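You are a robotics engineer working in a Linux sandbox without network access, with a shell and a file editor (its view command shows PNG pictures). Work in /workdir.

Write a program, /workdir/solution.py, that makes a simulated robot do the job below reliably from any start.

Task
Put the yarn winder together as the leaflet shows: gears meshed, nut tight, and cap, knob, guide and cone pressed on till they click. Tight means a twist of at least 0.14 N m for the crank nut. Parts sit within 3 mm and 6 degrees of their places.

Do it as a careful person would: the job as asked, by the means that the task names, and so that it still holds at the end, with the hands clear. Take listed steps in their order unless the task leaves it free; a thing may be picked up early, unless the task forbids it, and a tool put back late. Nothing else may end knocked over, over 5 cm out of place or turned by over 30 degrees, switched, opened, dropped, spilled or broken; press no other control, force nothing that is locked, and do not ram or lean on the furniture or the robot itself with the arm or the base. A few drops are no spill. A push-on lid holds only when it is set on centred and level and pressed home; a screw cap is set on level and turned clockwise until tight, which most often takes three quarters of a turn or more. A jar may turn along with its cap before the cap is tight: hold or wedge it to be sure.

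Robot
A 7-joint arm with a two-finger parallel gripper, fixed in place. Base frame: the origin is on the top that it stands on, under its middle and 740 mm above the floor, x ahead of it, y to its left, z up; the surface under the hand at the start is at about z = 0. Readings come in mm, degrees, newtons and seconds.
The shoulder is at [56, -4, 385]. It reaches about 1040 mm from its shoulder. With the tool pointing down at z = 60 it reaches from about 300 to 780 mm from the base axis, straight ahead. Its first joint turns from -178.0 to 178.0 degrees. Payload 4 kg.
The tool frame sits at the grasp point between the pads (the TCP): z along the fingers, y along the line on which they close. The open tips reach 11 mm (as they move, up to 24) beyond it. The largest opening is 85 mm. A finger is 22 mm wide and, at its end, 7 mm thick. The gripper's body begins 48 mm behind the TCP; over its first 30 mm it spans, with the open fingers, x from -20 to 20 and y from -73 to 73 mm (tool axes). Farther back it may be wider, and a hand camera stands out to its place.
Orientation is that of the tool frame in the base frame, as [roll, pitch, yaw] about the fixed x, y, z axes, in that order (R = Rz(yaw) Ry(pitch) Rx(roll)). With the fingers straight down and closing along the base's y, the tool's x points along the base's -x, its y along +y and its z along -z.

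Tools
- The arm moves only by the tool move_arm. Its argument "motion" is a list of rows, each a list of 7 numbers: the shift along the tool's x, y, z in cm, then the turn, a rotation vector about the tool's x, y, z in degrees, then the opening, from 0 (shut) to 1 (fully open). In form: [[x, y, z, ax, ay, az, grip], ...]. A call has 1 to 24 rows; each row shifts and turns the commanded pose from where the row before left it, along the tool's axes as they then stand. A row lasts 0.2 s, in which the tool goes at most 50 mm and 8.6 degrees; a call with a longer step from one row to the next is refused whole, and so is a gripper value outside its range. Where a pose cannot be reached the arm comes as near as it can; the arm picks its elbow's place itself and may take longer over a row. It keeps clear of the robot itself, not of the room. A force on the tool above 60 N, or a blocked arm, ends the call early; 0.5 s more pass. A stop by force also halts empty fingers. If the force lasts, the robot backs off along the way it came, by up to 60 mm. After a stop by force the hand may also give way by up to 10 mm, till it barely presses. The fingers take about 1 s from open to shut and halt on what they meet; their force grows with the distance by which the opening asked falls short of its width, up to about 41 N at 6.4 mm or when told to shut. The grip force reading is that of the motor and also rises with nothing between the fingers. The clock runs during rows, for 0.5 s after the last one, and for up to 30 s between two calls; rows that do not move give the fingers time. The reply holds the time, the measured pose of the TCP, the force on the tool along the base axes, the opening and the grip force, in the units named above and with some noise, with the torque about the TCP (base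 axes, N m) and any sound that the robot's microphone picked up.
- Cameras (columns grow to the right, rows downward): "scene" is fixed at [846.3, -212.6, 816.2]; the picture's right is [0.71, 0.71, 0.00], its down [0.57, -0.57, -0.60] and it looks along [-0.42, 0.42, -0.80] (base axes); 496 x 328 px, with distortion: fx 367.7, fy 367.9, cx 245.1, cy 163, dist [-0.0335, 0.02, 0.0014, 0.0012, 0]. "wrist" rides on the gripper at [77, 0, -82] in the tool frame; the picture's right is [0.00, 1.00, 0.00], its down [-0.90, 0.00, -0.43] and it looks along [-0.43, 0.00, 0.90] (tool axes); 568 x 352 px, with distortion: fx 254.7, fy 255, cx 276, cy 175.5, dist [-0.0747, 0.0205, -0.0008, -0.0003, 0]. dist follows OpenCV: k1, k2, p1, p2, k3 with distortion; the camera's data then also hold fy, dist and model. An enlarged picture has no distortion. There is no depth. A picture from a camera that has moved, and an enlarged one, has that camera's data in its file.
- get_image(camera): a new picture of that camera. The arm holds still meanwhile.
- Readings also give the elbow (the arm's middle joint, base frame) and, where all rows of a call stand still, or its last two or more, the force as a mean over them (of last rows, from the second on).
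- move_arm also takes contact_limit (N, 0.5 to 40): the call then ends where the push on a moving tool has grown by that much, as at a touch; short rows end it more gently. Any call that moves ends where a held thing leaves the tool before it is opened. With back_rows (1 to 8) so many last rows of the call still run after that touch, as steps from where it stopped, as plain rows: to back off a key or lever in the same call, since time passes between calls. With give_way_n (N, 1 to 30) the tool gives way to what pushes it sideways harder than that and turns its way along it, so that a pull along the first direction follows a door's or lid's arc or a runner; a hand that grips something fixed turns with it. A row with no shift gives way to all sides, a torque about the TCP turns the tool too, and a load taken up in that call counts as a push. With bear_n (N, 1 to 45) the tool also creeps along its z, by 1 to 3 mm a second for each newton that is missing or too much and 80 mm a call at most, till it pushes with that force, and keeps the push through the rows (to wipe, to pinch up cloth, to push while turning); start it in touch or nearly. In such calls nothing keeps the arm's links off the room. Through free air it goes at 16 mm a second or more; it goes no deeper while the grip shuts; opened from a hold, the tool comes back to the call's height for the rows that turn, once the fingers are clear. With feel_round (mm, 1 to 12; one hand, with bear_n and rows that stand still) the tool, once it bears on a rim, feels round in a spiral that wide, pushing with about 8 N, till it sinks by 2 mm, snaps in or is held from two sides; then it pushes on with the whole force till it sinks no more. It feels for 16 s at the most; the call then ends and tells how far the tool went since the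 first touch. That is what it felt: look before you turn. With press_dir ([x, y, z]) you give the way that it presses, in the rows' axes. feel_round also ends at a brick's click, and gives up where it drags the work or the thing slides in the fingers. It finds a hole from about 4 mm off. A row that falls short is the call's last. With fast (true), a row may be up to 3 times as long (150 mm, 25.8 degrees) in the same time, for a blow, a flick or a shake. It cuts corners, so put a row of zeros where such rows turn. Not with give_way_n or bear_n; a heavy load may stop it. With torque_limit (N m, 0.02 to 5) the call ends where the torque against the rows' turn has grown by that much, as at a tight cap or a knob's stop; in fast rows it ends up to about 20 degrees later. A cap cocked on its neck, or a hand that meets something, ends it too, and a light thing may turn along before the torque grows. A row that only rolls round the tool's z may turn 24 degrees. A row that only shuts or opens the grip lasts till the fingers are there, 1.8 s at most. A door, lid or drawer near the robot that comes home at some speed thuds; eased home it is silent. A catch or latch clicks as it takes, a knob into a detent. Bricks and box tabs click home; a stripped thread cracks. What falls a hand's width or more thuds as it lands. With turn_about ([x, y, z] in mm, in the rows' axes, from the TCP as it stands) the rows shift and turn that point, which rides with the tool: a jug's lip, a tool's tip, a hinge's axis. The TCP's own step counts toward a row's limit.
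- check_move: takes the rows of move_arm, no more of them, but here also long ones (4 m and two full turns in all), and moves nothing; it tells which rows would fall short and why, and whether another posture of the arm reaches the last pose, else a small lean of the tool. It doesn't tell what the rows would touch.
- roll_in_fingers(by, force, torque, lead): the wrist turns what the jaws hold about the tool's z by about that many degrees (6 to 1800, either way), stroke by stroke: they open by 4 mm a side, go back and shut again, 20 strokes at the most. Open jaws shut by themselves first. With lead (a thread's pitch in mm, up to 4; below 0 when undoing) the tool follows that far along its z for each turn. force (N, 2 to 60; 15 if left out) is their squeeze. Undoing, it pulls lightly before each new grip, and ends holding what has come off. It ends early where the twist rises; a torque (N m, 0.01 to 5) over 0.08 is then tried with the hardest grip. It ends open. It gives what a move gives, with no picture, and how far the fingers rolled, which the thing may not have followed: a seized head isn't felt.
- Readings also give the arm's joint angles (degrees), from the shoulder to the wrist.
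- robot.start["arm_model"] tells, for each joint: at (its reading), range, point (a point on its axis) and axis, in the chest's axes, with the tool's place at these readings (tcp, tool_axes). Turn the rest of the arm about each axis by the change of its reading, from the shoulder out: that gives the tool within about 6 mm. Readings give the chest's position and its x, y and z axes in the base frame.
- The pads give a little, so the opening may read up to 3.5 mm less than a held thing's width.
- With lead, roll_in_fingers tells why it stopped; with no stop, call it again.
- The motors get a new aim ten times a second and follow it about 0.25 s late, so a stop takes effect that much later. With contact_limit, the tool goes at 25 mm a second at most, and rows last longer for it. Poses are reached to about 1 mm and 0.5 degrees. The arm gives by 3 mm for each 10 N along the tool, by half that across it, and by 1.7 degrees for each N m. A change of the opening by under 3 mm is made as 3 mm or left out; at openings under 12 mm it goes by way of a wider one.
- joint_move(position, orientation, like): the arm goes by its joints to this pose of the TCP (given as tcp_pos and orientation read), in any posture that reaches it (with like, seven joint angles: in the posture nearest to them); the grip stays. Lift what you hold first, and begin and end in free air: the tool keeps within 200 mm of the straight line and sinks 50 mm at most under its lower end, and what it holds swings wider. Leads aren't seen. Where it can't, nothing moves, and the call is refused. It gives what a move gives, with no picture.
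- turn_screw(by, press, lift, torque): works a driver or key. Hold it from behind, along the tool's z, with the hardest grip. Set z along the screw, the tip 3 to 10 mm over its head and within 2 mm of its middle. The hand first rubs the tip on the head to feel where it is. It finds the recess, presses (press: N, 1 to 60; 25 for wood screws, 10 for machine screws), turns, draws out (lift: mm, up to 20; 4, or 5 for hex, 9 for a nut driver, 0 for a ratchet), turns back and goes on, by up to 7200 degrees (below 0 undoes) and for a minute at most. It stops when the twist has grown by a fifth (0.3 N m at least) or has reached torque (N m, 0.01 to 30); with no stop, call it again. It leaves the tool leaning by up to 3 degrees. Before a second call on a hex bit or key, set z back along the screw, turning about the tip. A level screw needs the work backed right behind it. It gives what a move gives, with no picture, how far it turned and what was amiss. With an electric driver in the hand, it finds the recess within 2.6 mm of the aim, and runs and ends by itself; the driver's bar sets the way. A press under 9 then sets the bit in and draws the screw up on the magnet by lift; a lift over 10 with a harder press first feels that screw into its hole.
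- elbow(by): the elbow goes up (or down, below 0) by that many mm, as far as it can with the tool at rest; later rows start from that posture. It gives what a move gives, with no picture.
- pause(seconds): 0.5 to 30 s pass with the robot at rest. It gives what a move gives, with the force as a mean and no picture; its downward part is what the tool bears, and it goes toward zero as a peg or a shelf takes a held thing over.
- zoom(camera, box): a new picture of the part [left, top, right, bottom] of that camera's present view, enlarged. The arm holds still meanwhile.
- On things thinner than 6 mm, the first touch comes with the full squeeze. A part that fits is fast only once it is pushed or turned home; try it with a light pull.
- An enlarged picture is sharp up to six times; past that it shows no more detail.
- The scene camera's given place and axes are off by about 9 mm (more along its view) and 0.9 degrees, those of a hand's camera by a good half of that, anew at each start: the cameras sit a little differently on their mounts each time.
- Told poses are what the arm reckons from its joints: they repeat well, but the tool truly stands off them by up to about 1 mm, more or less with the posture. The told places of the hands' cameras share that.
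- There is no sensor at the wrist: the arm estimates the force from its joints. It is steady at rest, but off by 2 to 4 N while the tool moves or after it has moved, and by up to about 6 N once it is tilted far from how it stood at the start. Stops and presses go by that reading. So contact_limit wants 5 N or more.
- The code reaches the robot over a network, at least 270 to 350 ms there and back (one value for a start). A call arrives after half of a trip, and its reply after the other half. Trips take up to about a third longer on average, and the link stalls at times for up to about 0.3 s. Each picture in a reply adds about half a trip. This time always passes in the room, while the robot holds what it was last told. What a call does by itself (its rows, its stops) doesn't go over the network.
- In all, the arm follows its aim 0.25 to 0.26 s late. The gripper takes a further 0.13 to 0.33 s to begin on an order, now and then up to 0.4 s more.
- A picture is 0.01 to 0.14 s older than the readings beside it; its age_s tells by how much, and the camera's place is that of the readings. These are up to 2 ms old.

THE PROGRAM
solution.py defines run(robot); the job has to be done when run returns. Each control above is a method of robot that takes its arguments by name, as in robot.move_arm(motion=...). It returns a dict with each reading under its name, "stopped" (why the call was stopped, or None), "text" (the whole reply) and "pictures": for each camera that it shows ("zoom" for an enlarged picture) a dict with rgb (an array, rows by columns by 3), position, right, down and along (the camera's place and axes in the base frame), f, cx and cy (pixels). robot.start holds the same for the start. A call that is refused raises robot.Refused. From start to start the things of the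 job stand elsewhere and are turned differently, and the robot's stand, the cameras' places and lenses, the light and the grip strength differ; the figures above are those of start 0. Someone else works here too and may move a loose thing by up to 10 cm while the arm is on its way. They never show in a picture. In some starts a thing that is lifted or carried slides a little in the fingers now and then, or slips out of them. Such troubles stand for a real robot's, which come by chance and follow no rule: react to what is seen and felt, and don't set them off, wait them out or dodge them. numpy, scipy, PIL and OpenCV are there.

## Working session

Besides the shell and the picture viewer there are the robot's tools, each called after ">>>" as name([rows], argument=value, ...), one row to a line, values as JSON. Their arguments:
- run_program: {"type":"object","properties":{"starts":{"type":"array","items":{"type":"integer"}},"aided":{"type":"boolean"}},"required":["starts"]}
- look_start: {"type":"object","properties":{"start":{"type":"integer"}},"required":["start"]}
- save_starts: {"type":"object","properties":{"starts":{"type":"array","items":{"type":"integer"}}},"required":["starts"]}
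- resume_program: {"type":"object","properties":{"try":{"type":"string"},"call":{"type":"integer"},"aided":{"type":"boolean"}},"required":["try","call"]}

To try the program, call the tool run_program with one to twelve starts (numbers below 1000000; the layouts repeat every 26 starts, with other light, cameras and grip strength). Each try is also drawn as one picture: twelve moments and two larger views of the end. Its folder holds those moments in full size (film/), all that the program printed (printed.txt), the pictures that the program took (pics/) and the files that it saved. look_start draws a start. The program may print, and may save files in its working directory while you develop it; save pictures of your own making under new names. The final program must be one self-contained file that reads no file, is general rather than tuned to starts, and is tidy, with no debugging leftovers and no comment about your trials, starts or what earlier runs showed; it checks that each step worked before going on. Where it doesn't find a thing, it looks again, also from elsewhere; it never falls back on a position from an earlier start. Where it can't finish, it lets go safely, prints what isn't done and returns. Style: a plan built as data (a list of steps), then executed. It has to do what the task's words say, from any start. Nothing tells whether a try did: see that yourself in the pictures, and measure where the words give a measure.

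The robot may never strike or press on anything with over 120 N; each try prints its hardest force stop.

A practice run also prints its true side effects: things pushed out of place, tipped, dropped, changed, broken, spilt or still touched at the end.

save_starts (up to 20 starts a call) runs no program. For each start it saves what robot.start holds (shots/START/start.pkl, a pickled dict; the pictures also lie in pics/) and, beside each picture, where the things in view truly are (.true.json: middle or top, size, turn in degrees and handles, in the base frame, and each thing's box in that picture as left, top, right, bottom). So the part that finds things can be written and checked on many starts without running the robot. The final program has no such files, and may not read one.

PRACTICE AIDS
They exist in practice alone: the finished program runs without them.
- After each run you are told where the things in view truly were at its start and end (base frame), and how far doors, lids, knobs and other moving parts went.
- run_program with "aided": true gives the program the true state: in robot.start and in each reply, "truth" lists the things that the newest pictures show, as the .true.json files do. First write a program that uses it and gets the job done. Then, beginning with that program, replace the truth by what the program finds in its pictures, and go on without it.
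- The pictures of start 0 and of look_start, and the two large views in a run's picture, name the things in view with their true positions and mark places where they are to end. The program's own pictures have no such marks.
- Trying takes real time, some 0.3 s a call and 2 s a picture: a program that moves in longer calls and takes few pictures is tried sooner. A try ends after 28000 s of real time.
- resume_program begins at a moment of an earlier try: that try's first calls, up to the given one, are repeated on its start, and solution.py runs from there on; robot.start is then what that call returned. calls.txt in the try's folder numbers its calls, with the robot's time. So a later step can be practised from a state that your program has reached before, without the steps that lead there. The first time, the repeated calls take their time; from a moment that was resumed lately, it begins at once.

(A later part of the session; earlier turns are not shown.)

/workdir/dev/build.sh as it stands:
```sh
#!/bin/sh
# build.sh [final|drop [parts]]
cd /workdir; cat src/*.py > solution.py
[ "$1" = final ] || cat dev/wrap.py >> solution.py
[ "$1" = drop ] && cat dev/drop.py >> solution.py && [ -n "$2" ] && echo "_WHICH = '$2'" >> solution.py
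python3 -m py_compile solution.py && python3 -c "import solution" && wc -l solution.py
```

```bash
cd /workdir && cat src/60_hand.py && cat src/20_arm.py && cat dev/wrap.py
```

```text
# ----------------------------------------------------------------------------------------- hand

HOVER = 16.0
NEAR = 230.0


class Hand:
    """Moves about the room, looks at things, and takes and leaves parts."""

    def __init__(self, robot):
        self.arm = Arm(robot)
        self.camera = Camera(self.arm)
        self.world = World(self.camera)
        self.load = None
        self.goal = self.arm.pose
        self.trail = []
        self.rays = {}

    @property
    def load_pose(self):
        return self.arm.pose @ inverse(self.load.hold)

    def swing(self, joints, piece=50):
        """Goes by the joints, in pieces that keep the tool near a straight line."""
        start = self.arm.joints
        count = math.ceil(np.abs((joints - start) * (1, 1, 1, 1, 1, 1, 0.35)).max() / piece)
        for between in np.linspace(start, joints, count + 1)[1:]:
            try:
                stopped = self.arm.swing(poses_at(between)[0], between)
            except Setback:
                stopped = self.swing(between, piece / 3) if piece > 10 else self.arm.go(poses_at(between)[0])
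            self.check_way(stopped)

    def check_way(self, stopped):
        if self.load and (self.arm.gap < self.load.width / 2 or 'left the tool' in self.arm.text):
            part, self.load = self.load.part, None
            self.world.lose(part, self.arm.pose)
            raise Setback(f'the {part.name} slipped out of the fingers')
        if stopped:
            raise Setback('the hand met something on its way')

    def travel(self, goal, opening=0.0):
        """Goes to the pose by a way that is clear for the hand and its load."""
        arm, room, cloud = self.arm, self.world.room(), np.vstack(hand_clouds(45))
        if self.load:
            cloud = np.vstack([cloud, carry(inverse(self.load.hold), self.load.part.shape.cloud)])
        self.goal = goal
        (first, last), berths = zip(*(way_out(pose, cloud, room) for pose in (arm.pose, goal)))
        if first[2, 3] > arm.pose[2, 3]:
            self.check_way(arm.go(first))
        for joints in route(np.array([arm.joints, joints_for(last)[0]]), berths, self.trail[-12:], cloud, room):
            self.trail.append(arm.joints)
            self.swing(joints)
        arm.opening = opening
        self.check_way(arm.go(goal))

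    def look_at(self, point, distance, wish, *subjects):
        self.travel(viewpoint(point, distance, wish, self.camera, self.arm.joints, self.world.room(),
                              self.world.solids(*subjects, *self.world.doubted)))

    def look_anew(self, thing, point, distance):
        """Looks at the point from a slant and a side that suit the thing and have not just been used for it."""
        used = self.rays.setdefault(thing, [])
        face = self.world.poses[thing][:3, :3] @ thing.face if thing in self.world.poses else np.zeros(3)

        def wish(backs, joints):
            slant = np.degrees(np.arccos(np.clip(backs[:, 2], -1, 1)))
            return 0.6 * np.abs(slant - 30) - 40 * backs @ face + sum(35 * (backs @ ray > 0.85) for ray in used[-3:])

        self.look_at(point, distance, wish, thing)
        used.append(unit((self.arm.pose @ self.camera.place)[:3, 3] - point))

    def seek(self, thing):
        """Looks from one place after another until the thing is found."""
        for looks, point in enumerate(self.world.leads(thing)):
            if thing not in self.world.doubted:
                break
            if looks == 3 and thing.grip:
                self.world.fallen.add(thing)
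            with contextlib.suppress(Setback):
                self.look_anew(thing, point, 340)
                self.world.glance()
        if thing in self.world.doubted:
            raise Setback(f'the {thing.name} is nowhere to be seen')

    def inspect(self, thing):
        """Measures where the thing lies, from close by."""
        for _ in range(3):
            self.seek(thing)
            middle = self.world.middle(thing)
            self.look_anew(thing, middle, NEAR)
            self.world.doubted.add(thing)
            self.world.examine(thing, middle)
            self.world.glance()
            if thing not in self.world.doubted and length(self.world.middle(thing) - middle) < 40:
                return
        raise Setback(f'the {thing.name} cannot be made out')

    def approach(self, part, width, hold):
        """Brings the open fingers about the part, following it if it lies a little otherwise."""
        arm, world = self.arm, self.world
        self.travel(world.poses[part] @ hold @ frame(-UP * STANDOFF), width + PLAY)
        find = world.measure(part, world.poses[part], (2, 2, 0.5, 1.5, 1.5, 3))
        if find.score < part.sure / 2 or length(carry(find.pose, part.shape.middle) - world.middle(part)) > 3.5:
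            raise Setback(f'the {part.name} is not where it was seen')
        world.poses[part] = find.pose
        grasp = find.pose @ hold
        if arm.go(grasp @ frame(-UP * 40)) or arm.feel(grasp, 9, 5):
            self.withdraw()
            raise Setback(f'the fingers met something beside the {part.name}')

    def grasp(self, plan):
        arm, part = self.arm, plan.part
        self.approach(part, plan.width, plan.hold)
        arm.jaws(0)
        if not 0.8 * plan.width - 1 < arm.gap < 1.1 * plan.width + 2:
            arm.jaws(plan.width + PLAY)
            self.withdraw()
            raise Setback(f'the fingers did not close on the {part.name}')
        pose = self.world.poses.pop(part)
        self.load = replace(plan, hold=inverse(pose) @ arm.pose, source=pose)

    def take(self, plan):
        self.grasp(plan)
        self.lift(24)

    def lift(self, height):
        self.check_way(self.arm.slide(UP * height, 8, rest=0))

    def hover(self, target, height):
        """Brings the load to this height over the target."""
        self.travel(shifted(target, UP * (height + 8)) @ self.load.hold)
        self.check_way(self.arm.go(shifted(target, UP * height) @ self.load.hold))

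    def let_go(self, idle):
        """Eases off, opens the fingers and draws them back."""
        self.arm.bear(1, idle)
        load, self.world.poses[self.load.part], self.load = self.load, self.load_pose, None
        self.arm.jaws(load.width + PLAY)
        self.withdraw()

    def withdraw(self):
        self.arm.slide(-self.arm.aim[:3, 2] * STANDOFF, 11)

    def lower_load(self):
        """Lowers the load until it touches, and leaves it there."""
        part, idle = self.load.part, self.arm.force
        drop = carry(self.load_pose, part.shape.cloud)[:, 2].min() + 8
        self.arm.feel(shifted(self.arm.aim, -UP * drop), 6)
        self.check_way(False)
        self.let_go(idle)
        self.world.fallen.add(part)

    def put_down(self, target):
        self.hover(target, HOVER)
        self.lower_load()

    def park_load(self):
        """Leaves the load on free table, or else where it came from."""
        load, room = self.load, self.world.room()
        plan = transfer(load.part, self.load_pose, Holds(load.width, load.hold[None], np.zeros(1)),
                        *parking(load.part, self.arm.pose[:3, 3], room), room)
        self.put_down(plan.target if plan else load.source)

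    def lay(self, plan):
        self.take(plan)
        self.put_down(plan.target)

    def set_aside(self, part):
        """Moves the part to where it is out of the way. Tells whether that can be done."""
        self.inspect(part)
        plan = next(layings(part, self.world.poses[part], self.world.room(part), self.arm.joints), None)
        if plan:
            self.lay(plan)
        return plan is not None


# ------------------------------------------------------------------------------------------ arm

SHOULDER = np.array([60.0, 0.0, 384.8])
UPPER_ARM, FOREARM, HAND = 420.7, 314.3, 309.5
ELBOW_OFFSET = np.array([0, 12.5, 0])
JOINT_RANGES = np.array([(-120, 120), (0, 115), (-90, 90), (14, 143), (-175, 175), (-113, 113), (-170, 170)])
DOWN = np.diag([1.0, -1.0, -1.0])
WIDEST = 85.0
GIVE = np.array([0.15, 0.15, 0.3])


def reach_for(poses):
    """The swing and lean of the upper arm and the bend of the elbow, in radians, that bring the wrist to each pose."""
    wrist = poses[:, :3, 3] - HAND * poses[:, :3, 2] - SHOULDER
    bend = np.arccos(np.clip(((wrist ** 2).sum(1) - UPPER_ARM ** 2 - FOREARM ** 2) / (2 * UPPER_ARM * FOREARM), -1, 1))
    lean = (np.arctan2(np.hypot(wrist[:, 0], wrist[:, 1]), wrist[:, 2])
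            - np.arctan2(FOREARM * np.sin(bend), UPPER_ARM + FOREARM * np.cos(bend)))
    return np.arctan2(wrist[:, 1], wrist[:, 0]), lean, bend


def elbows_for(poses):
    swing, lean, _ = reach_for(poses)
    return SHOULDER + UPPER_ARM * np.c_[np.sin(lean) * np.cos(swing), np.sin(lean) * np.sin(swing), np.cos(lean)]


def joints_for(poses):
    """Joint angles that put the tool at each pose with the elbow up and the third joint at zero."""
    poses = np.reshape(poses, (-1, 4, 4))
    swing, lean, bend = reach_for(poses)
    forearm = Rotation.from_euler('ZY', np.c_[swing, lean + bend])
    along = forearm.apply(poses[:, :3, 2], inverse=True)
    roll = np.arctan(-along[:, 1] / (along[:, 0] + 1e-9)) * (np.abs(along[:, 1]) > 0.02)
    pitch = np.arctan2(along[:, 0] * np.cos(roll) - along[:, 1] * np.sin(roll), along[:, 2])
    across = (forearm * Rotation.from_euler('ZY', np.c_[-roll, pitch])).apply(poses[:, :3, 0], inverse=True)
    return np.degrees(np.c_[swing, lean, 0 * lean, bend, roll, pitch, np.arctan2(across[:, 1], -across[:, 0])])


def poses_at(joints):
    """The tool's pose for each row of joint angles."""
    swing, lean, twist, bend, roll, pitch, spin = np.radians(np.reshape(joints, (-1, 7))).T
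    upper = Rotation.from_euler('ZYZ', np.c_[swing, lean, -twist])
    forearm = upper * Rotation.from_euler('YZ', np.c_[bend, -roll])
    poses = np.tile(np.eye(4), (len(swing), 1, 1))
    poses[:, :3, :3] = (forearm * Rotation.from_euler('YZ', np.c_[pitch, np.pi - spin])).as_matrix()
    elbow = upper.apply(UP * UPPER_ARM + ELBOW_OFFSET) - Rotation.from_rotvec(np.outer(swing, UP)).apply(ELBOW_OFFSET)
    poses[:, :3, 3] = SHOULDER + elbow + forearm.apply(UP * FOREARM) + HAND * poses[:, :3, 2]
    return poses


def leeway(joints):
    """For each row of joint angles, how far it stays from the limits; below 0 is out of reach."""
    return np.minimum(joints - JOINT_RANGES[:, 0], JOINT_RANGES[:, 1] - joints).min(-1)


class Arm:
    """The robot's controls in terms of poses. `pose` is where the tool is, `aim` where it is told to be."""

    def __init__(self, robot):
        self.robot = robot
        self.clicks = 0
        self.note(robot.start)
        self.aim, self.opening = self.pose, min(self.gap, WIDEST)

    def note(self, reply):
        self.pose = frame(reply['tcp_pos'], Rotation.from_euler('xyz', reply['orientation'], degrees=True).as_matrix())
        self.gap, self.joints = reply['finger_gap'], np.array(reply['joint angles'])
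        self.force, self.text = np.array(reply['force']), reply['text']
        self.clicks += sum(row.startswith('heard') and ('snap' in row or 'click' in row)
                           for row in self.text.splitlines())

    def call(self, control, **arguments):
        try:
            reply = getattr(self.robot, control)(**arguments)
        except self.robot.Refused as refusal:
            raise Setback(f'{control} was refused: {refusal}') from None
        if 'tcp_pos' in reply:
            self.note(reply)
        return reply

    def give(self, force):
        """How far the tool gives way to the force."""
        axes = self.pose[:3, :3]
        return axes @ (GIVE * (force @ axes))

    def follow(self, poses, rest=1, **options):
        """Moves through the poses and rests for some rows. Tells whether something stopped it."""
        poses = np.array([*poses, *[[self.aim, *poses][-1]] * rest])
        for some in np.array_split(poses, math.ceil(len(poses) / 24)):
            steps = [inverse(before) @ after for before, after in zip([self.aim, *some], some)]
            rows = [np.r_[step[:3, 3] / 10, turn_of(step[:3, :3]), self.opening / WIDEST].tolist() for step in steps]
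            stopped = self.call('move_arm', motion=rows, **options)['stopped']
            fell_short = 'out of reach' in self.text
            if stopped or fell_short:
                self.aim = self.pose
                if fell_short:
                    self.swing(self.pose, self.joints)
                return True
            self.aim = some[-1]
        return False

    def go(self, *poses):
        """Goes straight to each of the poses in turn. Tells whether something stopped it."""
        return self.follow([between for a, b in zip([self.aim, *poses], poses) for between in line(a, b)])

    def slide(self, shift, step=30.0, rest=1):
        """Shifts the aim by at most `step` mm a row. Tells whether something stopped it."""
        return self.follow(line(self.aim, shifted(self.aim, shift), step), rest)

    def feel(self, pose, force, step=2.5):
        """Goes slowly towards the pose. Tells whether it ended at a touch."""
        start = self.aim
        touched = self.follow(line(start, pose, step, 3.0), rest=0, contact_limit=force)
        if touched:
            way = unit((pose - start)[:3, 3])
            self.aim = shifted(start, way * (way @ (self.pose - start)[:3, 3]))
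        return touched

    def bear(self, force, idle):
        """Shifts the aim so that the hand presses straight down with the force; `idle` is the reading in free air."""
        self.slide(self.give(self.force - idle - UP * force), 1.5, rest=2)

    def creep(self, poses, force, idle, **options):
        """Moves through the poses while it creeps down to keep up the force."""
        stopped = self.follow(poses, rest=3, bear_n=force, press_dir=(-self.aim[2, :3]).tolist(), **options)
        self.aim = self.pose if stopped else shifted(self.pose, -self.give(self.force - idle))

    def screw(self, angle, twist, pitch):
        """Turns what stands between the fingers by up to the angle. Tells whether the twist was reached."""
        self.call('roll_in_fingers', by=angle, force=30, torque=twist, lead=pitch)
        self.aim, self.opening = self.pose, self.gap
        return 'twist' in self.text

    def jaws(self, opening):
        self.opening = float(min(opening, WIDEST))
        self.follow([])

    def swing(self, pose, joints):
        """Goes by the joints to the pose, in this posture. Tells whether something stopped it."""
        angles = Rotation.from_matrix(pose[:3, :3]).as_euler('xyz', degrees=True)
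        stopped = self.call('joint_move', position=pose[:3, 3].tolist(), orientation=angles.tolist(),
                            like=joints.tolist())['stopped']
        self.aim = self.pose if stopped else pose
        return bool(stopped)


# ---- dev wrapper: logging only
import pickle, time, traceback
np.set_printoptions(suppress=True, linewidth=200, precision=1)
_S = dict(t=0.0, n=0, truth={}, calls=[], fits=[], cpu=time.process_time())
_KNOWN = ('time_s', 'tcp_pos', 'orientation', 'force:', 'torque', 'finger_gap', 'grip_force', 'joint angles', 'elbow', 'joints allow', 'chest', 'mean')
import builtins
_LINES = []
def _log(*a):
    _LINES.append(' '.join([f"[{_S['t']:6.1f} #{_S['n']}]", *map(str, a)]))
def print(*a):
    _log('PRINT', *a); builtins.print(f"[{_S['t']:.0f}]", *[str(x)[-200:] for x in a])
def _wrap(cls, name, before=None, after=None):
    old = getattr(cls, name)
    def new(self, *a, **k):
        if before: before(self, *a, **k)
        r = old(self, *a, **k)
        if after: after(self, r, *a, **k)
        return r
    setattr(cls, name, new)
def _call(self, r, control, **k):
    _S['n'] += 1
    _S['t'] = r.get('time_s', _S['t'])
    for t in r.get('truth', None) or []: _S['truth'][t['name']] = t
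    _S['calls'].append((control, k, {a: b for a, b in r.items()}))
    if control != 'zoom':
        extra = [l[:110] for l in r['text'].split('\n') if not l.startswith(_KNOWN)]
        opts = {a: b for a, b in k.items() if a not in ('motion', 'position', 'orientation', 'like', 'press_dir')}
        _log('   ', control[:5], len(k.get('motion', [])), opts or '', self.pose[:3, 3], f'tilt {angle_between(self.pose[:3, 2], -UP):.0f}', 'F', self.force, 'g', self.gap,
             self.joints.round().astype(int) if control[0] == 'j' else '', extra or '')
_wrap(Arm, 'call', after=_call)
_old_call = Arm.call
def _call2(self, control, **k):
    try: return _old_call(self, control, **k)
    except Setback as e:
        _S['calls'].append((control, k, str(e))); _log('REFUSED', e); raise
Arm.call = _call2
def _desc(thing, find):
    if find.pose is None: return 'none'
    m = carry(find.pose, thing.shape.middle); t = _S['truth'].get(thing.name)
    return f"s={find.score:.2f} sup={find.support:.0f} at {m} tilt {angle_between(find.pose[:3, 2], UP):.1f} " + (f"err {m - t['centre']} ttilt {t['tilt']}" if t else '')
def _rec(self, r, view, thing, point):
    _log('recognise', thing.name, np.array(point), _desc(thing, r)); _S['fits'].append((view.n, thing.name, r.pose, r.score, view.camera.error))
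_wrap(World, 'recognise', after=_rec)
def _mea(self, r, thing, pose, slack):
    d = carry(r.pose, thing.shape.middle) - carry(pose, thing.shape.middle)
    _log('measure', thing.name, _desc(thing, r), 'moved', d.round(2).tolist(), turn_of(r.pose[:3, :3] @ pose[:3, :3].T))
    _S['fits'].append((_S['n'], thing.name, r.pose, r.score, self.camera.error))
_wrap(World, 'measure', after=_mea)
_wrap(Camera, 'take', after=lambda s, v, c: setattr(v, 'n', _S['n']))
_wrap(Camera, 'calibrate', after=lambda s, r, m, k: _log('calib', s.error[:3, 3], turn_of(s.error[:3, :3]).round(2).tolist(), 'base', r[0][:3, 3], round(heading(r[0][:3, 0]), 2), round(r[1], 2)))
_wrap(Hand, 'take', before=lambda s, p: _log('TAKE', p.part.name, f'cost {p.cost:.0f} width {p.width} tilts {angle_between((s.world.poses[p.part] @ p.hold)[:3, 2], -UP):.0f} {angle_between((p.target @ p.hold)[:3, 2], -UP):.0f} to', p.target[:3, 3], 'hold', p.hold[:3, 3]))
_wrap(Hand, 'inspect', before=lambda s, t: _log('inspect', t.name))
_wrap(Hand, 'look_anew', before=lambda s, t, p, d: _log('look for', t.name, p, d))
_wrap(Hand, 'let_go', before=lambda s, i: _log('let go at', s.load_pose[:3, 3], 'in base', carry(inverse(s.world.poses[BASE]), s.load_pose[:3, 3])))
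_wrap(Job, 'height_seen', after=lambda s, r, seat: _log('SEEN', seat.part.name, round(r, 1), _S['truth'].get(seat.part.name, {}).get('centre')))
_wrap(Job, 'thread', after=lambda s, r, seat, t: _log('threaded', round(s.height(seat), 1), 'off', (s.hand.load_pose - t)[:2, 3]))
_wrap(Job, 'attempt', before=lambda s, st: _log('=====', st.title, f"cpu {time.process_time() - _S['cpu']:.0f}"))
_BY = {t.name: t for t in (*LOOSE, BASE, LEAFLET)}
_S['ckpt'] = []
def _ckpt(job, step):
    w = job.world; nm = lambda c: [t.name for t in c]
    _S['ckpt'].append(dict(title=step.title, call=_S['n'], poses={t.name: p.copy() for t, p in w.poses.items()}, unknown=w.unknown.astype(np.float16), doubted=nm(w.doubted), fallen=nm(w.fallen), fixed=nm(w.fixed),
        last={t.name: p for t, p in w.last_known.items()}, error=job.camera.error, grey=job.camera.grey, opening=job.arm.opening, aim=job.arm.aim,
        cam={k: getattr(job.camera, k) for k in ('place', 'lens', 'distortion', 'size')}, readings={k: v for k, v in _S.get('last', {}).items() if k != 'pictures'}))
_wrap(Job, 'attempt', before=_ckpt)
_LIMIT, _STEP_LIMIT = 1400, 330
def _guard(self, control, **k):
    if _S['t'] - _S.setdefault('t_step', 0) > _STEP_LIMIT or _S['t'] > _LIMIT: raise RuntimeError('dev time limit')
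_wrap(Arm, 'call', before=_guard)
_wrap(Job, 'attempt', before=lambda s, st: _S.update(t_step=_S['t'] or _S['start'].get('time_s', 0)))
def _keep(self, r): _S['last'] = r
_wrap(Arm, 'note', before=_keep)
def _restore(robot, C):
    global PLAN
    def cam_init(self, arm):
        self.arm = arm; self.error = C['error']; self.grey = C['grey']; self.__dict__.update(C['cam'])
    Camera.__init__ = cam_init
    old_arm = Arm.__init__
    def arm_init(self, robot):
        self.robot = robot; self.clicks = 0; self.note(C['readings']); self.opening = C['opening']; self.aim = C.get('aim', self.pose)
    Arm.__init__ = arm_init
    def job_init(job, r, robot):
        w = job.world; w.poses = {_BY[n]: p for n, p in C['poses'].items()}; w.unknown = C['unknown'].astype(np.float32)
        for k in ('doubted', 'fallen', 'fixed'): setattr(w, k, {_BY[n] for n in C[k]})
        w.last_known = {_BY[n]: p for n, p in C['last'].items()}
    _wrap(Job, '__init__', after=job_init)
    PLAN = PLAN[[s.title for s in PLAN].index(C['title']):]
    _S['n'] = C['call']
_RESUME = None
_STOP = None
_run = run
def run(robot):
    _S['start'] = dict(robot.start)
    global PLAN
    if _RESUME:
        import base64, zlib
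        _restore(robot, pickle.loads(zlib.decompress(base64.b64decode(_RESUME))))
    if _STOP: PLAN = PLAN[:[_STOP in s.title for s in PLAN].index(True) + 1]
    try: _run(robot)
    except Exception: print(traceback.format_exc())
    _log('END', f"cpu {time.process_time() - _S['cpu']:.0f}")
    builtins.print('END', round(_S['t']))
    open('log.txt', 'w').write('\n'.join(_LINES) + '\n')
    pickle.dump(_S, open('log.pkl', 'wb'))
```

```bash
cd /workdir && awk '$2>455 && $2<660' runs/045_start1041/calls.txt | awk '{printf "%s:%s:%s  ", $1,$2,substr($4,1,4)} END {print ""}'; ls runs/045_start1041/pics | grep png | tr '\n' ' ' | cut -c1-2500; echo; ls runs/045_start1041/film; cat runs/045_start1041/printed.txt
```

```text
166:457.1:roll  167:509.1:roll  168:522.5:roll  169:524.0:move  170:526.0:move  171:526.4:zoom  172:529.2:join  173:531.2:move  174:531.6:zoom  175:532.1:zoom  176:539.0:join  177:540.2:move  178:540.5:zoom  179:541.1:zoom  180:550.3:join  181:551.5:move  182:551.8:zoom  183:553.7:zoom  184:566.9:join  185:568.1:move  186:568.4:zoom  187:569.9:move  188:572.5:move  189:574.6:move  190:576.1:move  191:577.4:move  192:580.1:join  193:582.0:join  194:585.7:join  195:586.9:move  196:587.2:zoom  197:587.9:zoom  198:588.5:zoom  199:596.1:join  200:597.8:move  201:598.1:zoom  202:599.5:move  203:602.2:move  204:603.8:move  205:605.2:move  206:606.5:move  207:607.7:join  208:612.4:join  209:617.0:join  210:618.2:move  211:619.4:move  212:621.8:move  213:623.6:move  214:625.5:move  215:627.3:move  216:629.0:move  217:631.0:move  218:637.4:join  219:639.2:move  220:639.5:zoom  221:644.1:join  222:645.4:move  223:645.7:zoom  224:646.5:zoom  225:655.5:join  226:656.7:move  227:657.0:zoom  228:658.5:move  
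000_scene.png 000_wrist.png 004_zoom.png 006_zoom.png 009_zoom.png 016_zoom.png 017_zoom.png 018_zoom.png 019_zoom.png 024_zoom.png 026_zoom.png 027_zoom.png 028_zoom.png 032_zoom.png 033_zoom.png 034_zoom.png 035_zoom.png 036_zoom.png 038_zoom.png 039_zoom.png 040_zoom.png 041_zoom.png 042_zoom.png 043_zoom.png 047_zoom.png 048_zoom.png 049_zoom.png 050_zoom.png 051_zoom.png 056_zoom.png 057_zoom.png 058_zoom.png 060_zoom.png 061_zoom.png 065_zoom.png 066_zoom.png 067_zoom.png 071_zoom.png 072_zoom.png 076_zoom.png 091_zoom.png 095_zoom.png 096_zoom.png 100_zoom.png 109_zoom.png 110_zoom.png 114_zoom.png 115_zoom.png 120_zoom.png 136_zoom.png 139_zoom.png 140_zoom.png 144_zoom.png 160_zoom.png 164_zoom.png 165_zoom.png 170_zoom.png 187_zoom.png 191_zoom.png 203_zoom.png 206_zoom.png 207_zoom.png 211_zoom.png 212_zoom.png 215_zoom.png 216_zoom.png 220_zoom.png 230_zoom.png 231_zoom.png 232_zoom.png 235_zoom.png 256_zoom.png 259_zoom.png 260_zoom.png 263_zoom.png 280_zoom.png 281_zoom.png 285_zoom.png 309_zoom.png 310_zoom.png 311_zoom.png 315_zoom.png 337_zoom.png 338_zoom.png 342_zoom.png 358_zoom.png 359_zoom.png 363_zoom.png 

00_0s.png
01_51s.png
02_83s.png
03_112s.png
04_150s.png
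05_185s.png
06_222s.png
07_278s.png
08_457s.png
09_598s.png
10_740s.png
11_902s.png
mesh the idler gear: the idler gear slipped out of the fingers
press on the cap: the winding cone slipped out of the fingers
press on the cap: the hand met something on its way
```

```bash
cd /workdir && dev/build.sh
```

```text
2154 solution.py
```

>>> run_program(starts=[1041,1047,1038], aided=true)

```text
start 1041: the program ran to its end; ended at 792 s after 299 calls; force stops 0; side effects: none; picture: runs/047_start1041/film.png
truly, at the start (base frame, mm): small gear middle [408.0, 135.0, 27.0], turned -89.0 degrees; idler gear middle [320.0, 216.0, 12.0], turned -25.0 degrees; crank gear middle [504.0, 344.0, 13.0], turned 101.0 degrees; crank nut middle [911.0, 195.0, 8.0], turned -126.0 degrees; crank knob middle [776.0, -31.0, 9.0], turned 85.0 degrees; yarn guide middle [801.0, 264.0, 69.0], turned -6.0 degrees; winding cone middle [604.0, 126.0, 38.0], turned -49.0 degrees; flower painting middle [15.0, 355.0, 60.0], turned 0.0 degrees; slotted block middle [15.0, 355.0, 10.0], turned 0.0 degrees; ledge peg middle [69.0, 235.0, 25.0], turned 0.0 degrees; leaflet middle [480.0, 507.0, 133.0], turned 0.0 degrees; peg stand middle [45.0, 235.0, 13.0], turned 0.0 degrees
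truly, at the end (base frame, mm): small gear middle [480.0, 245.0, 45.0], turned -41.0 degrees; idler gear middle [525.0, 244.0, 30.0], turned -83.0 degrees; crank gear middle [593.0, 245.0, 31.0], turned -37.0 degrees; crank nut middle [593.0, 245.0, 50.0], turned -140.0 degrees; axle cap middle [525.0, 245.0, 51.0], turned 78.0 degrees; crank knob middle [616.0, 228.0, 48.0], turned -59.0 degrees; yarn guide middle [405.0, 245.0, 82.0], turned 0.0 degrees; winding cone middle [476.0, 247.0, 114.0], turned -28.0 degrees; leaflet middle [480.0, 507.0, 133.0], turned 0.0 degrees; peg block middle [752.0, 269.0, 17.0], turned -6.0 degrees
[527] press on the cap: the winding cone slipped out of the fingers
[529] press on the cap: the hand met something on its way
END 792

start 1047: the program ran to its end; ended at 906 s after 369 calls; force stops 0; side effects: none; picture: runs/047_start1047/film.png
truly, at the start (base frame, mm): small gear middle [550.0, -21.0, 27.0], turned -9.0 degrees; idler gear middle [806.0, 168.0, 12.0], turned -15.0 degrees; crank gear middle [559.0, 200.0, 13.0], turned 122.0 degrees; crank nut middle [391.0, 143.0, 8.0], turned -28.0 degrees; axle cap middle [354.0, 73.0, 8.0], turned 117.0 degrees; crank knob middle [484.0, -104.0, 9.0], turned 96.0 degrees; yarn guide middle [223.0, -236.0, 69.0], turned -174.0 degrees; winding cone middle [342.0, -194.0, 43.0], turned 100.0 degrees; peg block middle [273.0, -230.0, 17.0], turned -174.0 degrees; leaflet middle [628.0, -156.0, 133.0], turned -136.0 degrees
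truly, at the end (base frame, mm): small gear middle [470.0, 53.0, 45.0], turned -6.0 degrees; idler gear middle [438.0, 21.0, 30.0], turned 66.0 degrees; crank gear middle [390.0, -27.0, 31.0], turned 173.0 degrees; crank nut middle [390.0, -27.0, 50.0], turned -74.0 degrees; axle cap middle [438.0, 21.0, 51.0], turned 62.0 degrees; crank knob middle [363.0, -24.0, 48.0], turned -172.0 degrees; yarn guide middle [524.0, 106.0, 82.0], turned -135.0 degrees; winding cone middle [475.0, 54.0, 114.0], turned -166.0 degrees; leaflet middle [628.0, -156.0, 133.0], turned -136.0 degrees
[142] mesh the idler gear: the idler gear is not where it was seen
[194] mesh the idler gear: the idler gear slipped out of the fingers
END 906

start 1038: the program ran to its end; ended at 1144 s after 450 calls; force stops 0; side effects: winder guide is still touched; picture: runs/047_start1038/film.png
truly, at the start (base frame, mm): small gear middle [451.0, -127.0, 27.0], turned 161.0 degrees; idler gear middle [252.0, -106.0, 12.0], turned -122.0 degrees; crank gear middle [146.0, -230.0, 13.0], turned 27.0 degrees; crank nut middle [375.0, -646.0, 8.0], turned -25.0 degrees; axle cap middle [219.0, -349.0, 8.0], turned 170.0 degrees; crank knob middle [317.0, -818.0, 9.0], turned 143.0 degrees; yarn guide middle [221.0, -634.0, 69.0], turned -121.0 degrees; winding cone middle [244.0, -453.0, 34.0], turned 69.0 degrees; peg block middle [246.0, -591.0, 17.0], turned -121.0 degrees; leaflet middle [555.0, -503.0, 133.0], turned -85.0 degrees
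truly, at the end (base frame, mm): small gear middle [295.0, -330.0, 45.0], turned 106.0 degrees; idler gear middle [295.0, -375.0, 30.0], turned -137.0 degrees; crank gear middle [295.0, -443.0, 31.0], turned -154.0 degrees; crank nut middle [295.0, -443.0, 50.0], turned -70.0 degrees; axle cap middle [295.0, -375.0, 51.0], turned -173.0 degrees; crank knob middle [270.0, -455.0, 48.0], turned -149.0 degrees; yarn guide middle [296.0, -255.0, 83.0], turned -87.0 degrees; winding cone middle [87.0, -439.0, 28.0], turned 128.0 degrees; ledge peg middle [285.0, 81.0, 25.0], turned -90.0 degrees; brass nut middle [200.0, 75.0, 8.0], turned 90.0 degrees; leaflet middle [555.0, -503.0, 133.0], turned -85.0 degrees; peg block middle [246.0, -591.0, 17.0], turned -121.0 degrees; peg stand middle [285.0, 105.0, 13.0], turned -90.0 degrees; slotted block middle [405.0, 135.0, 10.0], turned -90.0 degrees
[365] mesh the crank gear: the crank gear slipped out of the fingers
[872] press in the guide: the yarn guide slipped out of the fingers
[988] press in the guide: the yarn guide is not where it was seen
[1144] _S['t'] > _LIMIT: raise RuntimeError('dev time limit')
                                                                               ^^^^^^^^^^^^^^^^^^^^^^^^^^^^^^^^^^^^
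RuntimeError: dev time limit

END 1144
```

```bash
cd /workdir && awk -F'[][ ]+' '$2>470 && $2<580' runs/047_start1041/log.txt | cut -c1-220
```

```text
[ 470.3 #148]     roll_ 0 {'by': 30, 'force': 30, 'torque': 0.28, 'lead': 1.0} [592.4 245.2  72.2] tilt 1 F [-1.4  0.2  1.7] g 38.4  ['fingers rolled: 2.0', 'strokes: 2', 'stopped: the twist at the wrist rose to the torq
[ 471.9 #149]     move_ 1  [592.4 245.1  72.1] tilt 1 F [-1.4  0.2  1.9] g 35.1  
[ 473.9 #150]     move_ 6  [592.8 246.1 127.8] tilt 1 F [-1.4  0.7 -0.2] g 35.1  
[ 473.9 #151] SEEN crank nut 0.4 [593.0, 245.0, 50.0]
[ 473.9 #151] ===== press on the cap cpu 44
[ 473.9 #151] inspect axle cap
[ 473.9 #151] look for axle cap [624.   92.7   7.5] 230.0
[ 477.1 #152]     joint 0  [640.9  83.7 146.9] tilt 15 F [0.5 1.4 1.5] g 35.1 [  4  62   0  55  -9  76 -31] 
[ 478.9 #153]     move_ 2  [641.7  82.9 147. ] tilt 15 F [0.1 0.7 1.2] g 0.0  
[ 478.9 #154] recognise axle cap [624.   92.7   7.5] s=0.73 sup=21 at [623.8  92.3   7.5] tilt 0.0 err [-0.2  0.3 -0.5] ttilt 0
[ 478.9 #155] inspect axle cap
[ 478.9 #155] look for axle cap [623.8  92.3   7.5] 230.0
[ 486.3 #156]     joint 0  [633.1 110.1 146.5] tilt 15 F [-1.  -0.6  0.6] g 0.0 [16 60 -1 59 12 73 39] 
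[ 487.5 #157]     move_ 2  [633.1 109.9 146.4] tilt 15 F [-1.1 -0.7  0.7] g 0.0  
[ 487.5 #158] recognise axle cap [623.8  92.3   7.5] s=0.55 sup=14 at [623.7  91.9   7.4] tilt 0.2 err [-0.3 -0.1 -0.6] ttilt 0
[ 487.5 #159] inspect winding cone
[ 487.5 #159] look for winding cone [591.5 132.8  38.1] 230.0
[ 497.4 #160]     joint 0  [592.2 112.9 177.5] tilt 15 F [-0.9 -0.4  0.3] g 0.0 [  4  45   1  87 -21  50 -79] 
[ 498.6 #161]     move_ 2  [592.3 112.9 177.4] tilt 15 F [-1.  -0.4  0.3] g 0.0  
[ 498.6 #162] recognise winding cone [591.5 132.8  38.1] s=0.58 sup=108 at [603.7 126.3  40.1] tilt 88.4 err [-0.3  0.3  2.1] ttilt 88
[ 498.6 #163] TAKE winding cone cost 107 width 35 tilts 17 17 to [469.6 -12.8  40.5] hold [-1.2  7.5 55.8]
[ 511.6 #164]     joint 0  [613.5 138.1 121.5] tilt 17 F [-2.   0.3  1.9] g 0.0 [17 64 -1 55  8 77 34] 
[ 512.8 #165]     move_ 2  [613.  138.3 101.8] tilt 17 F [-1.5  0.6  1.3] g 44.1  
[ 512.8 #166] measure winding cone s=0.60 sup=101 at [604.7 128.1  39.6] tilt 89.1 err [0.7 2.1 1.6] ttilt 88 moved [1.02, 1.79, -0.47] [-0.7  0.2  0. ]
[ 514.6 #167]     move_ 2  [611.1 138.5  86. ] tilt 18 F [-0.8  1.5  1.7] g 43.5  
[ 517.3 #168]     move_ 9 {'contact_limit': 9} [602.1 129.6  48.9] tilt 18 F [-0.5  0.1  0.9] g 43.5  
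[ 518.9 #169]     move_ 1  [602.  129.7  48.7] tilt 18 F [-0.8  0.   1.3] g 36.3  
[ 520.5 #170]     move_ 4  [602.2 130.3  73.3] tilt 18 F [-1.  -0.6  0.2] g 36.3  
[ 521.8 #171]     move_ 2  [602.6 130.5  78.4] tilt 18 F [-1.2  0.8 -0.2] g 36.3  
[ 524.3 #172]     joint 0  [555.9  66.3  69.9] tilt 20 F [-0.7  1.6  1.3] g 36.3 [18 58  0 85 23 50 38] 
[ 526.9 #173]     joint 0  [469.1  44.2  74.8] tilt 17 F [-1.9  1.2  6.2] g 0.0 [ 19  48   1 112  36  28  44] ['stopped: the held thing left the tool; the commanded pose is now the measured one']
[ 526.9 #173] PRINT press on the cap: the winding cone slipped out of the fingers
[ 526.9 #173] inspect axle cap
[ 526.9 #173] look for axle cap [623.7  91.9   7.4] 230.0
[ 528.8 #174]     joint 0  [478.   48.   75.6] tilt 16 F [-1.  -0.1  0.9] g 0.0 [ 18  48   0 111  35  28  50] ['stopped: the held thing left the tool; the commanded pose is now the measured one']
[ 528.8 #174] PRINT press on the cap: the hand met something on its way
[ 528.8 #174] inspect axle cap
[ 528.8 #174] look for axle cap [623.7  91.9   7.4] 230.0
[ 533.5 #175]     joint 0  [606.4 101.5 147.1] tilt 15 F [-2.6 -0.7  0.3] g 0.0 [ 17  44   1  95  20  31 117] 
[ 534.7 #176]     move_ 2  [606.3 101.4 146.9] tilt 15 F [-2.5 -0.9  0.2] g 0.0  
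[ 534.7 #177] recognise axle cap [623.7  91.9   7.4] s=0.84 sup=26 at [624.2  92.3   7.4] tilt 0.2 err [ 0.2  0.3 -0.6] ttilt 0
[ 534.7 #179] recognise winding cone [493.   13.3  34.4] s=0.42 sup=44 at [481.8  41.6  32.3] tilt 92.5 err [-0.2 -3.4 -5.7] ttilt 91
[ 534.7 #179] TAKE axle cap cost 13 width 18 tilts 0 0 to [524.8 245.   43.2] hold [ 0.   0.  26.5]
[ 540.0 #180]     joint 0  [623.8  93.7  81. ] tilt 0 F [-1.6  1.6  1.2] g 0.0 [  9  57  -1  79   1  45 140] 
[ 541.8 #181]     move_ 2  [624.4  93.   81.2] tilt 0 F [-0.7  1.7  0.7] g 26.7  
[ 541.8 #182] measure axle cap s=0.90 sup=28 at [624.3  92.5   7.3] tilt 0.7 err [ 0.3  0.5 -0.7] ttilt 0 moved [0.1, 0.22, -0.09] [-0.3 -0.5  0. ]
[ 543.5 #183]     move_ 2  [623.5  93.3  66.4] tilt 1 F [-1.2 -0.5  0.2] g 26.7  
[ 545.9 #184]     move_ 8 {'contact_limit': 9} [624.4  92.4  26.1] tilt 0 F [-1.3  0.4  1. ] g 26.7  
[ 547.5 #185]     move_ 1  [624.3  92.5  26.4] tilt 1 F [-1.3  0.5  1.1] g 17.7  
[ 549.0 #186]     move_ 3  [624.2  92.4  50.2] tilt 1 F [-1.7  0.5  0.1] g 17.7  
[ 550.3 #187]     joint 0  [624.1  91.2  95.5] tilt 0 F [-1.6  0.   1.4] g 17.7 [  8  55  -1  79   1  46 140] 
[ 552.1 #188]     joint 0  [524.6 244.9  99.1] tilt 0 F [-0.9 -0.5  1.5] g 17.7 [ 26  51  -2  90   3  40 150] 
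[ 553.3 #189]     move_ 2  [525.1 245.2  94.2] tilt 0 F [-1.7  0.5  1.2] g 17.7  
[ 554.5 #190]     move_ 2  [525.3 245.2  86.3] tilt 0 F [-0.5  0.3  1.3] g 17.7  
[ 556.9 #191]     move_ 8 {'contact_limit': 8} [525.1 245.   70.6] tilt 0 F [-1.7  0.2  5.6] g 17.7  
[ 556.9 #191] threaded 0.8 off [0.1 0.1]
[ 558.8 #192]     move_ 5  [525.3 244.9  69.6] tilt 0 F [-3.   0.2  9.8] g 17.7  ['heard: snap']
[ 558.8 #192] let go at [525.1 245.   43. ] in base [ 0.3  0.  43. ]
[ 560.4 #193]     move_ 4  [525.3 244.9  69.5] tilt 0 F [-1.7  0.8  7.2] g 17.7  
[ 562.2 #194]     move_ 1  [525.2 244.9  69.4] tilt 0 F [-1.7  1.3  1.6] g 26.7  
[ 564.2 #195]     move_ 6  [524.  244.3 122.5] tilt 0 F [-0.5  1.5  0.8] g 26.7  
[ 564.2 #195] ===== press on the knob cpu 56
[ 564.2 #195] look for crank gear [592.6 245.   31. ] 230.0
[ 566.1 #196]     joint 0  [573.  244.1 170.4] tilt 15 F [-1.5  0.6 -0.5] g 26.7 [ 29  42  -1  95  14  31 139] 
[ 567.8 #197]     move_ 2  [572.9 244.2 170.2] tilt 15 F [-1.5  0.5 -0.5] g 0.0  
[ 567.8 #198] inspect crank knob
[ 567.8 #198] look for crank knob [775.5 -30.3   8.5] 230.0
[ 571.6 #199]     joint 0  [765.9 -14.  147.4] tilt 15 F [-1.7  1.4  0.6] g 0.0 [  5  64   1  49  15  61 109] 
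[ 572.8 #200]     move_ 2  [765.2 -13.4 147.7] tilt 15 F [-1.7  0.4  0.7] g 0.0  
[ 572.8 #201] recognise crank knob [775.5 -30.3   8.5] s=0.88 sup=37 at [775.7 -30.2   8.6] tilt 89.1 err [-0.3  0.8 -0.4] ttilt 90
[ 572.8 #202] TAKE crank knob cost 94 width 40 tilts 10 5 to [618.7  56.2   8.5] hold [-17.2   3.   20. ]
```

```bash
cd /workdir && sed -n '/===== press in the guide/,$p' runs/047_start1038/log.txt | grep -v -E "^\[.*\]     (joint|move_) [0-9]+  \[.*\] tilt [0-9]+ F \[.*\] g [0-9.]+ (\[.*\])? *$" | cut -c1-200 | head -120
```

```text
[ 813.6 #298] ===== press in the guide cpu 73
[ 813.6 #298] inspect yarn guide
[ 813.6 #298] look for yarn guide [ 220.6 -635.2   69.5] 230.0
[ 820.0 #303] recognise yarn guide [ 220.6 -635.2   69.5] s=0.54 sup=46 at [ 219.6 -633.3   69.6] tilt 0.7 err [-1.4  0.7  0.6] ttilt 0
[ 820.0 #304] TAKE yarn guide cost 20 width 16 tilts 54 54 to [ 293.9 -255.8   16.7] hold [-8.8  2.4 50.2]
[ 842.7 #309] measure yarn guide s=0.58 sup=52 at [ 220.1 -635.3   69.6] tilt 0.3 err [-0.9 -1.3  0.6] ttilt 0 moved [0.55, -2.07, 0.01] [ 0.6  0.5 -0. ]
[ 847.1 #311]     move_ 8 {'contact_limit': 9} [ 226.5 -628.8   54.2] tilt 54 F [ 0.2 -1.4 -0.5] g 24.7  
[ 872.5 #318] PRINT press in the guide: the yarn guide slipped out of the fingers
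[ 872.5 #318] inspect yarn guide
[ 872.5 #318] look for yarn guide [ 227.7 -261.4    0. ] 340
[ 884.7 #324] recognise yarn guide [ 269.7 -548.5   69. ] s=0.04 sup=-20 at [ 269.5 -548.3   69. ] tilt 0.5 err [  70.5 -288.3   58. ] ttilt 100
[ 884.7 #325] recognise yarn guide [ 172.4 -425.9   38.5] s=0.11 sup=3 at [  84.3 -454.4    8. ] tilt 90.0 err [-114.7 -194.4   -3. ] ttilt 100
[ 884.7 #325] look for yarn guide [ 227.7 -261.4    0. ] 340
[ 891.8 #330] recognise yarn guide [ 239.3 -273.8   38.5] s=0.29 sup=9 at [ 203.  -263.8    8. ] tilt 90.0 err [ 4.  -3.8 -3. ] ttilt 100
[ 891.8 #330] look for yarn guide [ 295.  -365.7   28. ] 340
[ 901.1 #334] recognise yarn guide [ 219.1 -633.6   69.7] s=0.04 sup=-20 at [ 219.2 -633.5   69.7] tilt 0.4 err [  20.2 -373.5   58.7] ttilt 100
[ 901.1 #335] recognise yarn guide [ 269.7 -548.5   69. ] s=0.02 sup=-30 at [ 269.2 -548.4   69. ] tilt 0.4 err [  70.2 -288.4   58. ] ttilt 100
[ 901.1 #335] look for yarn guide [ 595.  -365.7   28. ] 340
[ 911.6 #342] recognise yarn guide [ 357.9 -441.1   38.5] s=0.47 sup=30 at [ 333.9 -425.7    8. ] tilt 90.2 err [ 134.9 -165.7   -3. ] ttilt 100
[ 911.6 #342] look for yarn guide [ 333.9 -425.7    8. ] 230.0
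[ 931.0 #349] recognise yarn guide [ 333.9 -425.7    8. ] s=0.33 sup=13 at [ 334.7 -424.6    8. ] tilt 90.3 err [ 135.7 -164.6   -3. ] ttilt 100
[ 931.0 #350] inspect yarn guide
[ 931.0 #350] look for yarn guide [ 334.7 -424.6    8. ] 230.0
[ 941.2 #354] recognise yarn guide [ 334.7 -424.6    8. ] s=0.39 sup=18 at [ 333.7 -416.4    8. ] tilt 89.7 err [ 134.7 -156.4   -3. ] ttilt 100
[ 941.2 #355] inspect yarn guide
[ 941.2 #355] look for yarn guide [ 333.7 -416.4    8. ] 230.0
[ 951.8 #360] recognise yarn guide [ 333.7 -416.4    8. ] s=0.42 sup=27 at [ 335.9 -411.4    7.8] tilt 90.2 err [ 136.9 -151.4   -3.2] ttilt 100
[ 951.8 #361] inspect yarn guide
[ 951.8 #361] look for yarn guide [ 335.9 -411.4    7.8] 230.0
[ 965.1 #367] recognise yarn guide [ 335.9 -411.4    7.8] s=0.19 sup=5 at [ 334.  -413.3    7.8] tilt 90.2 err [ 135.  -153.3   -3.2] ttilt 100
[ 965.1 #369] recognise yarn guide [ 327.5 -477.6   38.5] none
[ 965.1 #371] recognise yarn guide [ 233.2 -289.    38.5] s=0.43 sup=31 at [ 197.4 -259.8    8. ] tilt 90.3 err [-1.6  0.2 -3. ] ttilt 100
[ 965.1 #371] look for yarn guide [ 197.4 -259.8    8. ] 230.0
[ 975.7 #375] recognise yarn guide [ 197.4 -259.8    8. ] s=0.42 sup=32 at [ 200.5 -256.8    8.2] tilt 91.0 err [ 1.5  3.2 -2.8] ttilt 100
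[ 975.7 #376] TAKE yarn guide cost 73 width 16 tilts 29 63 to [ 293.9 -255.8   16.7] hold [ 5.6 20.9 43.8]
[ 987.8 #381] measure yarn guide s=0.10 sup=-19 at [ 201.  -255.9    8.3] tilt 91.3 err [ 2.   4.1 -2.7] ttilt 100 moved [0.49, 0.91, 0.06] [ 0.1 -0.2 -0.8]
[ 987.8 #381] PRINT press in the guide: the yarn guide is not where it was seen
[ 987.8 #381] inspect yarn guide
[ 987.8 #381] look for yarn guide [ 200.5 -256.8    8.2] 230.0
[ 996.9 #386] recognise yarn guide [ 200.5 -256.8    8.2] s=0.31 sup=10 at [ 213.  -259.6    8. ] tilt 89.8 err [14.   0.4 -3. ] ttilt 100
[ 996.9 #387] TAKE yarn guide cost 129 width 16 tilts 3 0 to [472.  -36.5  10. ] hold [17.6 10.2 44. ]
[1009.9 #390] measure yarn guide s=0.29 sup=10 at [ 212.3 -260.3    8. ] tilt 89.7 err [13.3 -0.3 -3. ] ttilt 100 moved [-0.7, -0.72, -0.02] [-0.   0.1 -0.6]
[1014.4 #392]     move_ 9 {'contact_limit': 9} [ 233.  -254.    28.3] tilt 3 F [-0.4 -1.   0.7] g 24.7  
[1028.5 #400]     move_ 10 {'contact_limit': 6} [461.5 -78.9  31.2] tilt 0 F [-1.2 -1.5 -0.1] g 15.6  ['stopped in row 9: the force on the tool changed by as much as was asked; the commanded pose now 
[1028.5 #400] let go at [472.5 -36.5  10.5] in base [-337.7  181.    10.5]
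[1033.3 #403] inspect yarn guide
[1033.3 #403] look for yarn guide [ 456.2 -100.    10.7] 230.0
[1043.3 #407] recognise yarn guide [ 456.2 -100.    10.7] s=0.33 sup=20 at [ 445.9 -108.4    8. ] tilt 90.0 err [-0.1  0.6 -0. ] ttilt 90
[1043.3 #408] TAKE yarn guide cost 65 width 16 tilts 18 72 to [ 293.9 -255.8   16.7] hold [-18.4 -10.6  41. ]
[1054.5 #411] measure yarn guide s=0.34 sup=19 at [ 446.9 -109.1    7.9] tilt 89.5 err [ 0.9 -0.1 -0.1] ttilt 90 moved [0.94, -0.78, -0.07] [-0.5  0.1  2.5]
[1058.8 #413]     move_ 8 {'contact_limit': 9} [455.3 -85.8  28.3] tilt 18 F [ 0.  -1.1  1.6] g 24.7  
[1077.8 #421]     move_ 12 {'contact_limit': 8} [ 312.4 -244.7   58.2] tilt 72 F [-0.6 -1.5  4.1] g 16.0  
[1077.8 #421] threaded 0.4 off [-0.1  0.4]
[1077.8 #421] let go at [ 293.8 -255.4   17.1] in base [-120.8   -0.1   17.1]
[1083.0 #424] look for yarn guide [ 293.9 -255.8   82.2] 230.0
[1096.0 #429] recognise yarn guide [ 293.9 -255.8   82.2] s=0.38 sup=21 at [ 294.  -256.7   82.2] tilt 0.4 err [-1.  -1.7 -0.8] ttilt 0
[1105.0 #432] measure yarn guide s=0.29 sup=10 at [ 294.2 -256.6   82.2] tilt 1.2 err [-0.8 -1.6 -0.8] ttilt 0 moved [0.36, -0.86, -0.02] [-0.5 -1.1  0. ]
[1109.2 #434]     move_ 8 {'contact_limit': 9} [ 292.9 -252.2  153.3] tilt 1 F [-0.8 -1.   0.2] g 30.0  
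[1115.5 #436] let go at [ 292.5 -257.6   17.1] in base [-118.6   -1.4   17.1]
[1120.5 #439] look for yarn guide [ 293.9 -255.8   82.2] 230.0
[1126.0 #443] recognise yarn guide [ 293.9 -255.8   82.2] s=0.38 sup=22 at [ 295.  -255.8   82.2] tilt 0.9 err [ 0.  -1.8 -0.8] ttilt 0
[1137.8 #447] measure yarn guide s=0.45 sup=32 at [ 294.4 -256.6   82.2] tilt 0.2 err [-0.6 -2.6 -0.8] ttilt 0 moved [0.49, -0.84, -0.04] [ 0.1 -0.1  0. ]
[1142.0 #449]     move_ 8 {'contact_limit': 9} [ 306.8 -252.7   63.1] tilt 54 F [ 0.4 -1.6  0.2] g 24.7  
[1143.7 #450] PRINT Traceback (most recent call last):
  File "solution.py", line 2149, in run
    try: _run(robot)
         ~~~~^^^^^^^
  File "solution.py", line 2045, in run
    if not job.attempt(step):
           ~~~~~~~~~~~^^^^^^
  File "solution.py", line 2066, in new
    r = old(self, *a, **k)
  File "solution.py", line 2066, in new
    r = old(self, *a, **k)
  File "solution.py", line 2066, in new
    r = old(self, *a, **k)
  File "solution.py", line 1995, in attempt
    step.action(self, *step.arguments)
    ~~~~~~~~~~~^^^^^^^^^^^^^^^^^^^^^^^
  File "solution.py", line 1951, in mount
    fasten(self, seat, self.thread(seat, plan.target))
    ~~~~~~^^^^^^^^^^^^^^^^^^^^^^^^^^^^^^^^^^^^^^^^^^^^
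  File "solution.py", line 1938, in align
    idle = self.turn_in_place(seat, EYE_HOLDS if is_askew else side_holds(part, seat.slants))
  File "solution.py", line 1919, in turn_in_place
    arm.follow([stage @ inverse(pose) @ arm.aim for stage in line(pose, plan.target, swing=5)])
    ~~~~~~~~~~^^^^^^^^^^^^^^^^^^^^^^^^^^^^^^^^^^^^^^^^^^^^^^^^^^^^^^^^^^^^^^^^^^^^^^^^^^^^^^^^^
  File "solution.py", line 461, in follow
    stopped = self.call('move_arm', motion=rows, **options)['stopped']
              ~~~~~~~~~^^^^^^^^^^^^^^^^^^^^^^^^^^^^^^^^^^^^
  File "solution.py", line 2065, in new
    if before: before(self, *a, **k)
               ~~~~~~^^^^^^^^^^^^^^^
  File "solution.py", line 2118, in _guard
    if _S['t'] - _S.setdefault('t_step', 0) > _STEP_LIMIT or _S['t'] > _LIMIT: raise RuntimeError('dev time limit')
                                                                               ^^^^^^^^^^^^^^^^^^^^^^^^^^^^^^^^^^^^
RuntimeError: dev time limit

[1143.7 #450] END cpu 108
```

```bash
cd /workdir && dev/build.sh final && md5sum solution.py /tmp/final_v3.py
```

```text
2048 solution.py
3ecce6d95fb2ef1f7e9a220fc73684f4  solution.py
3ecce6d95fb2ef1f7e9a220fc73684f4  /tmp/final_v3.py
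```

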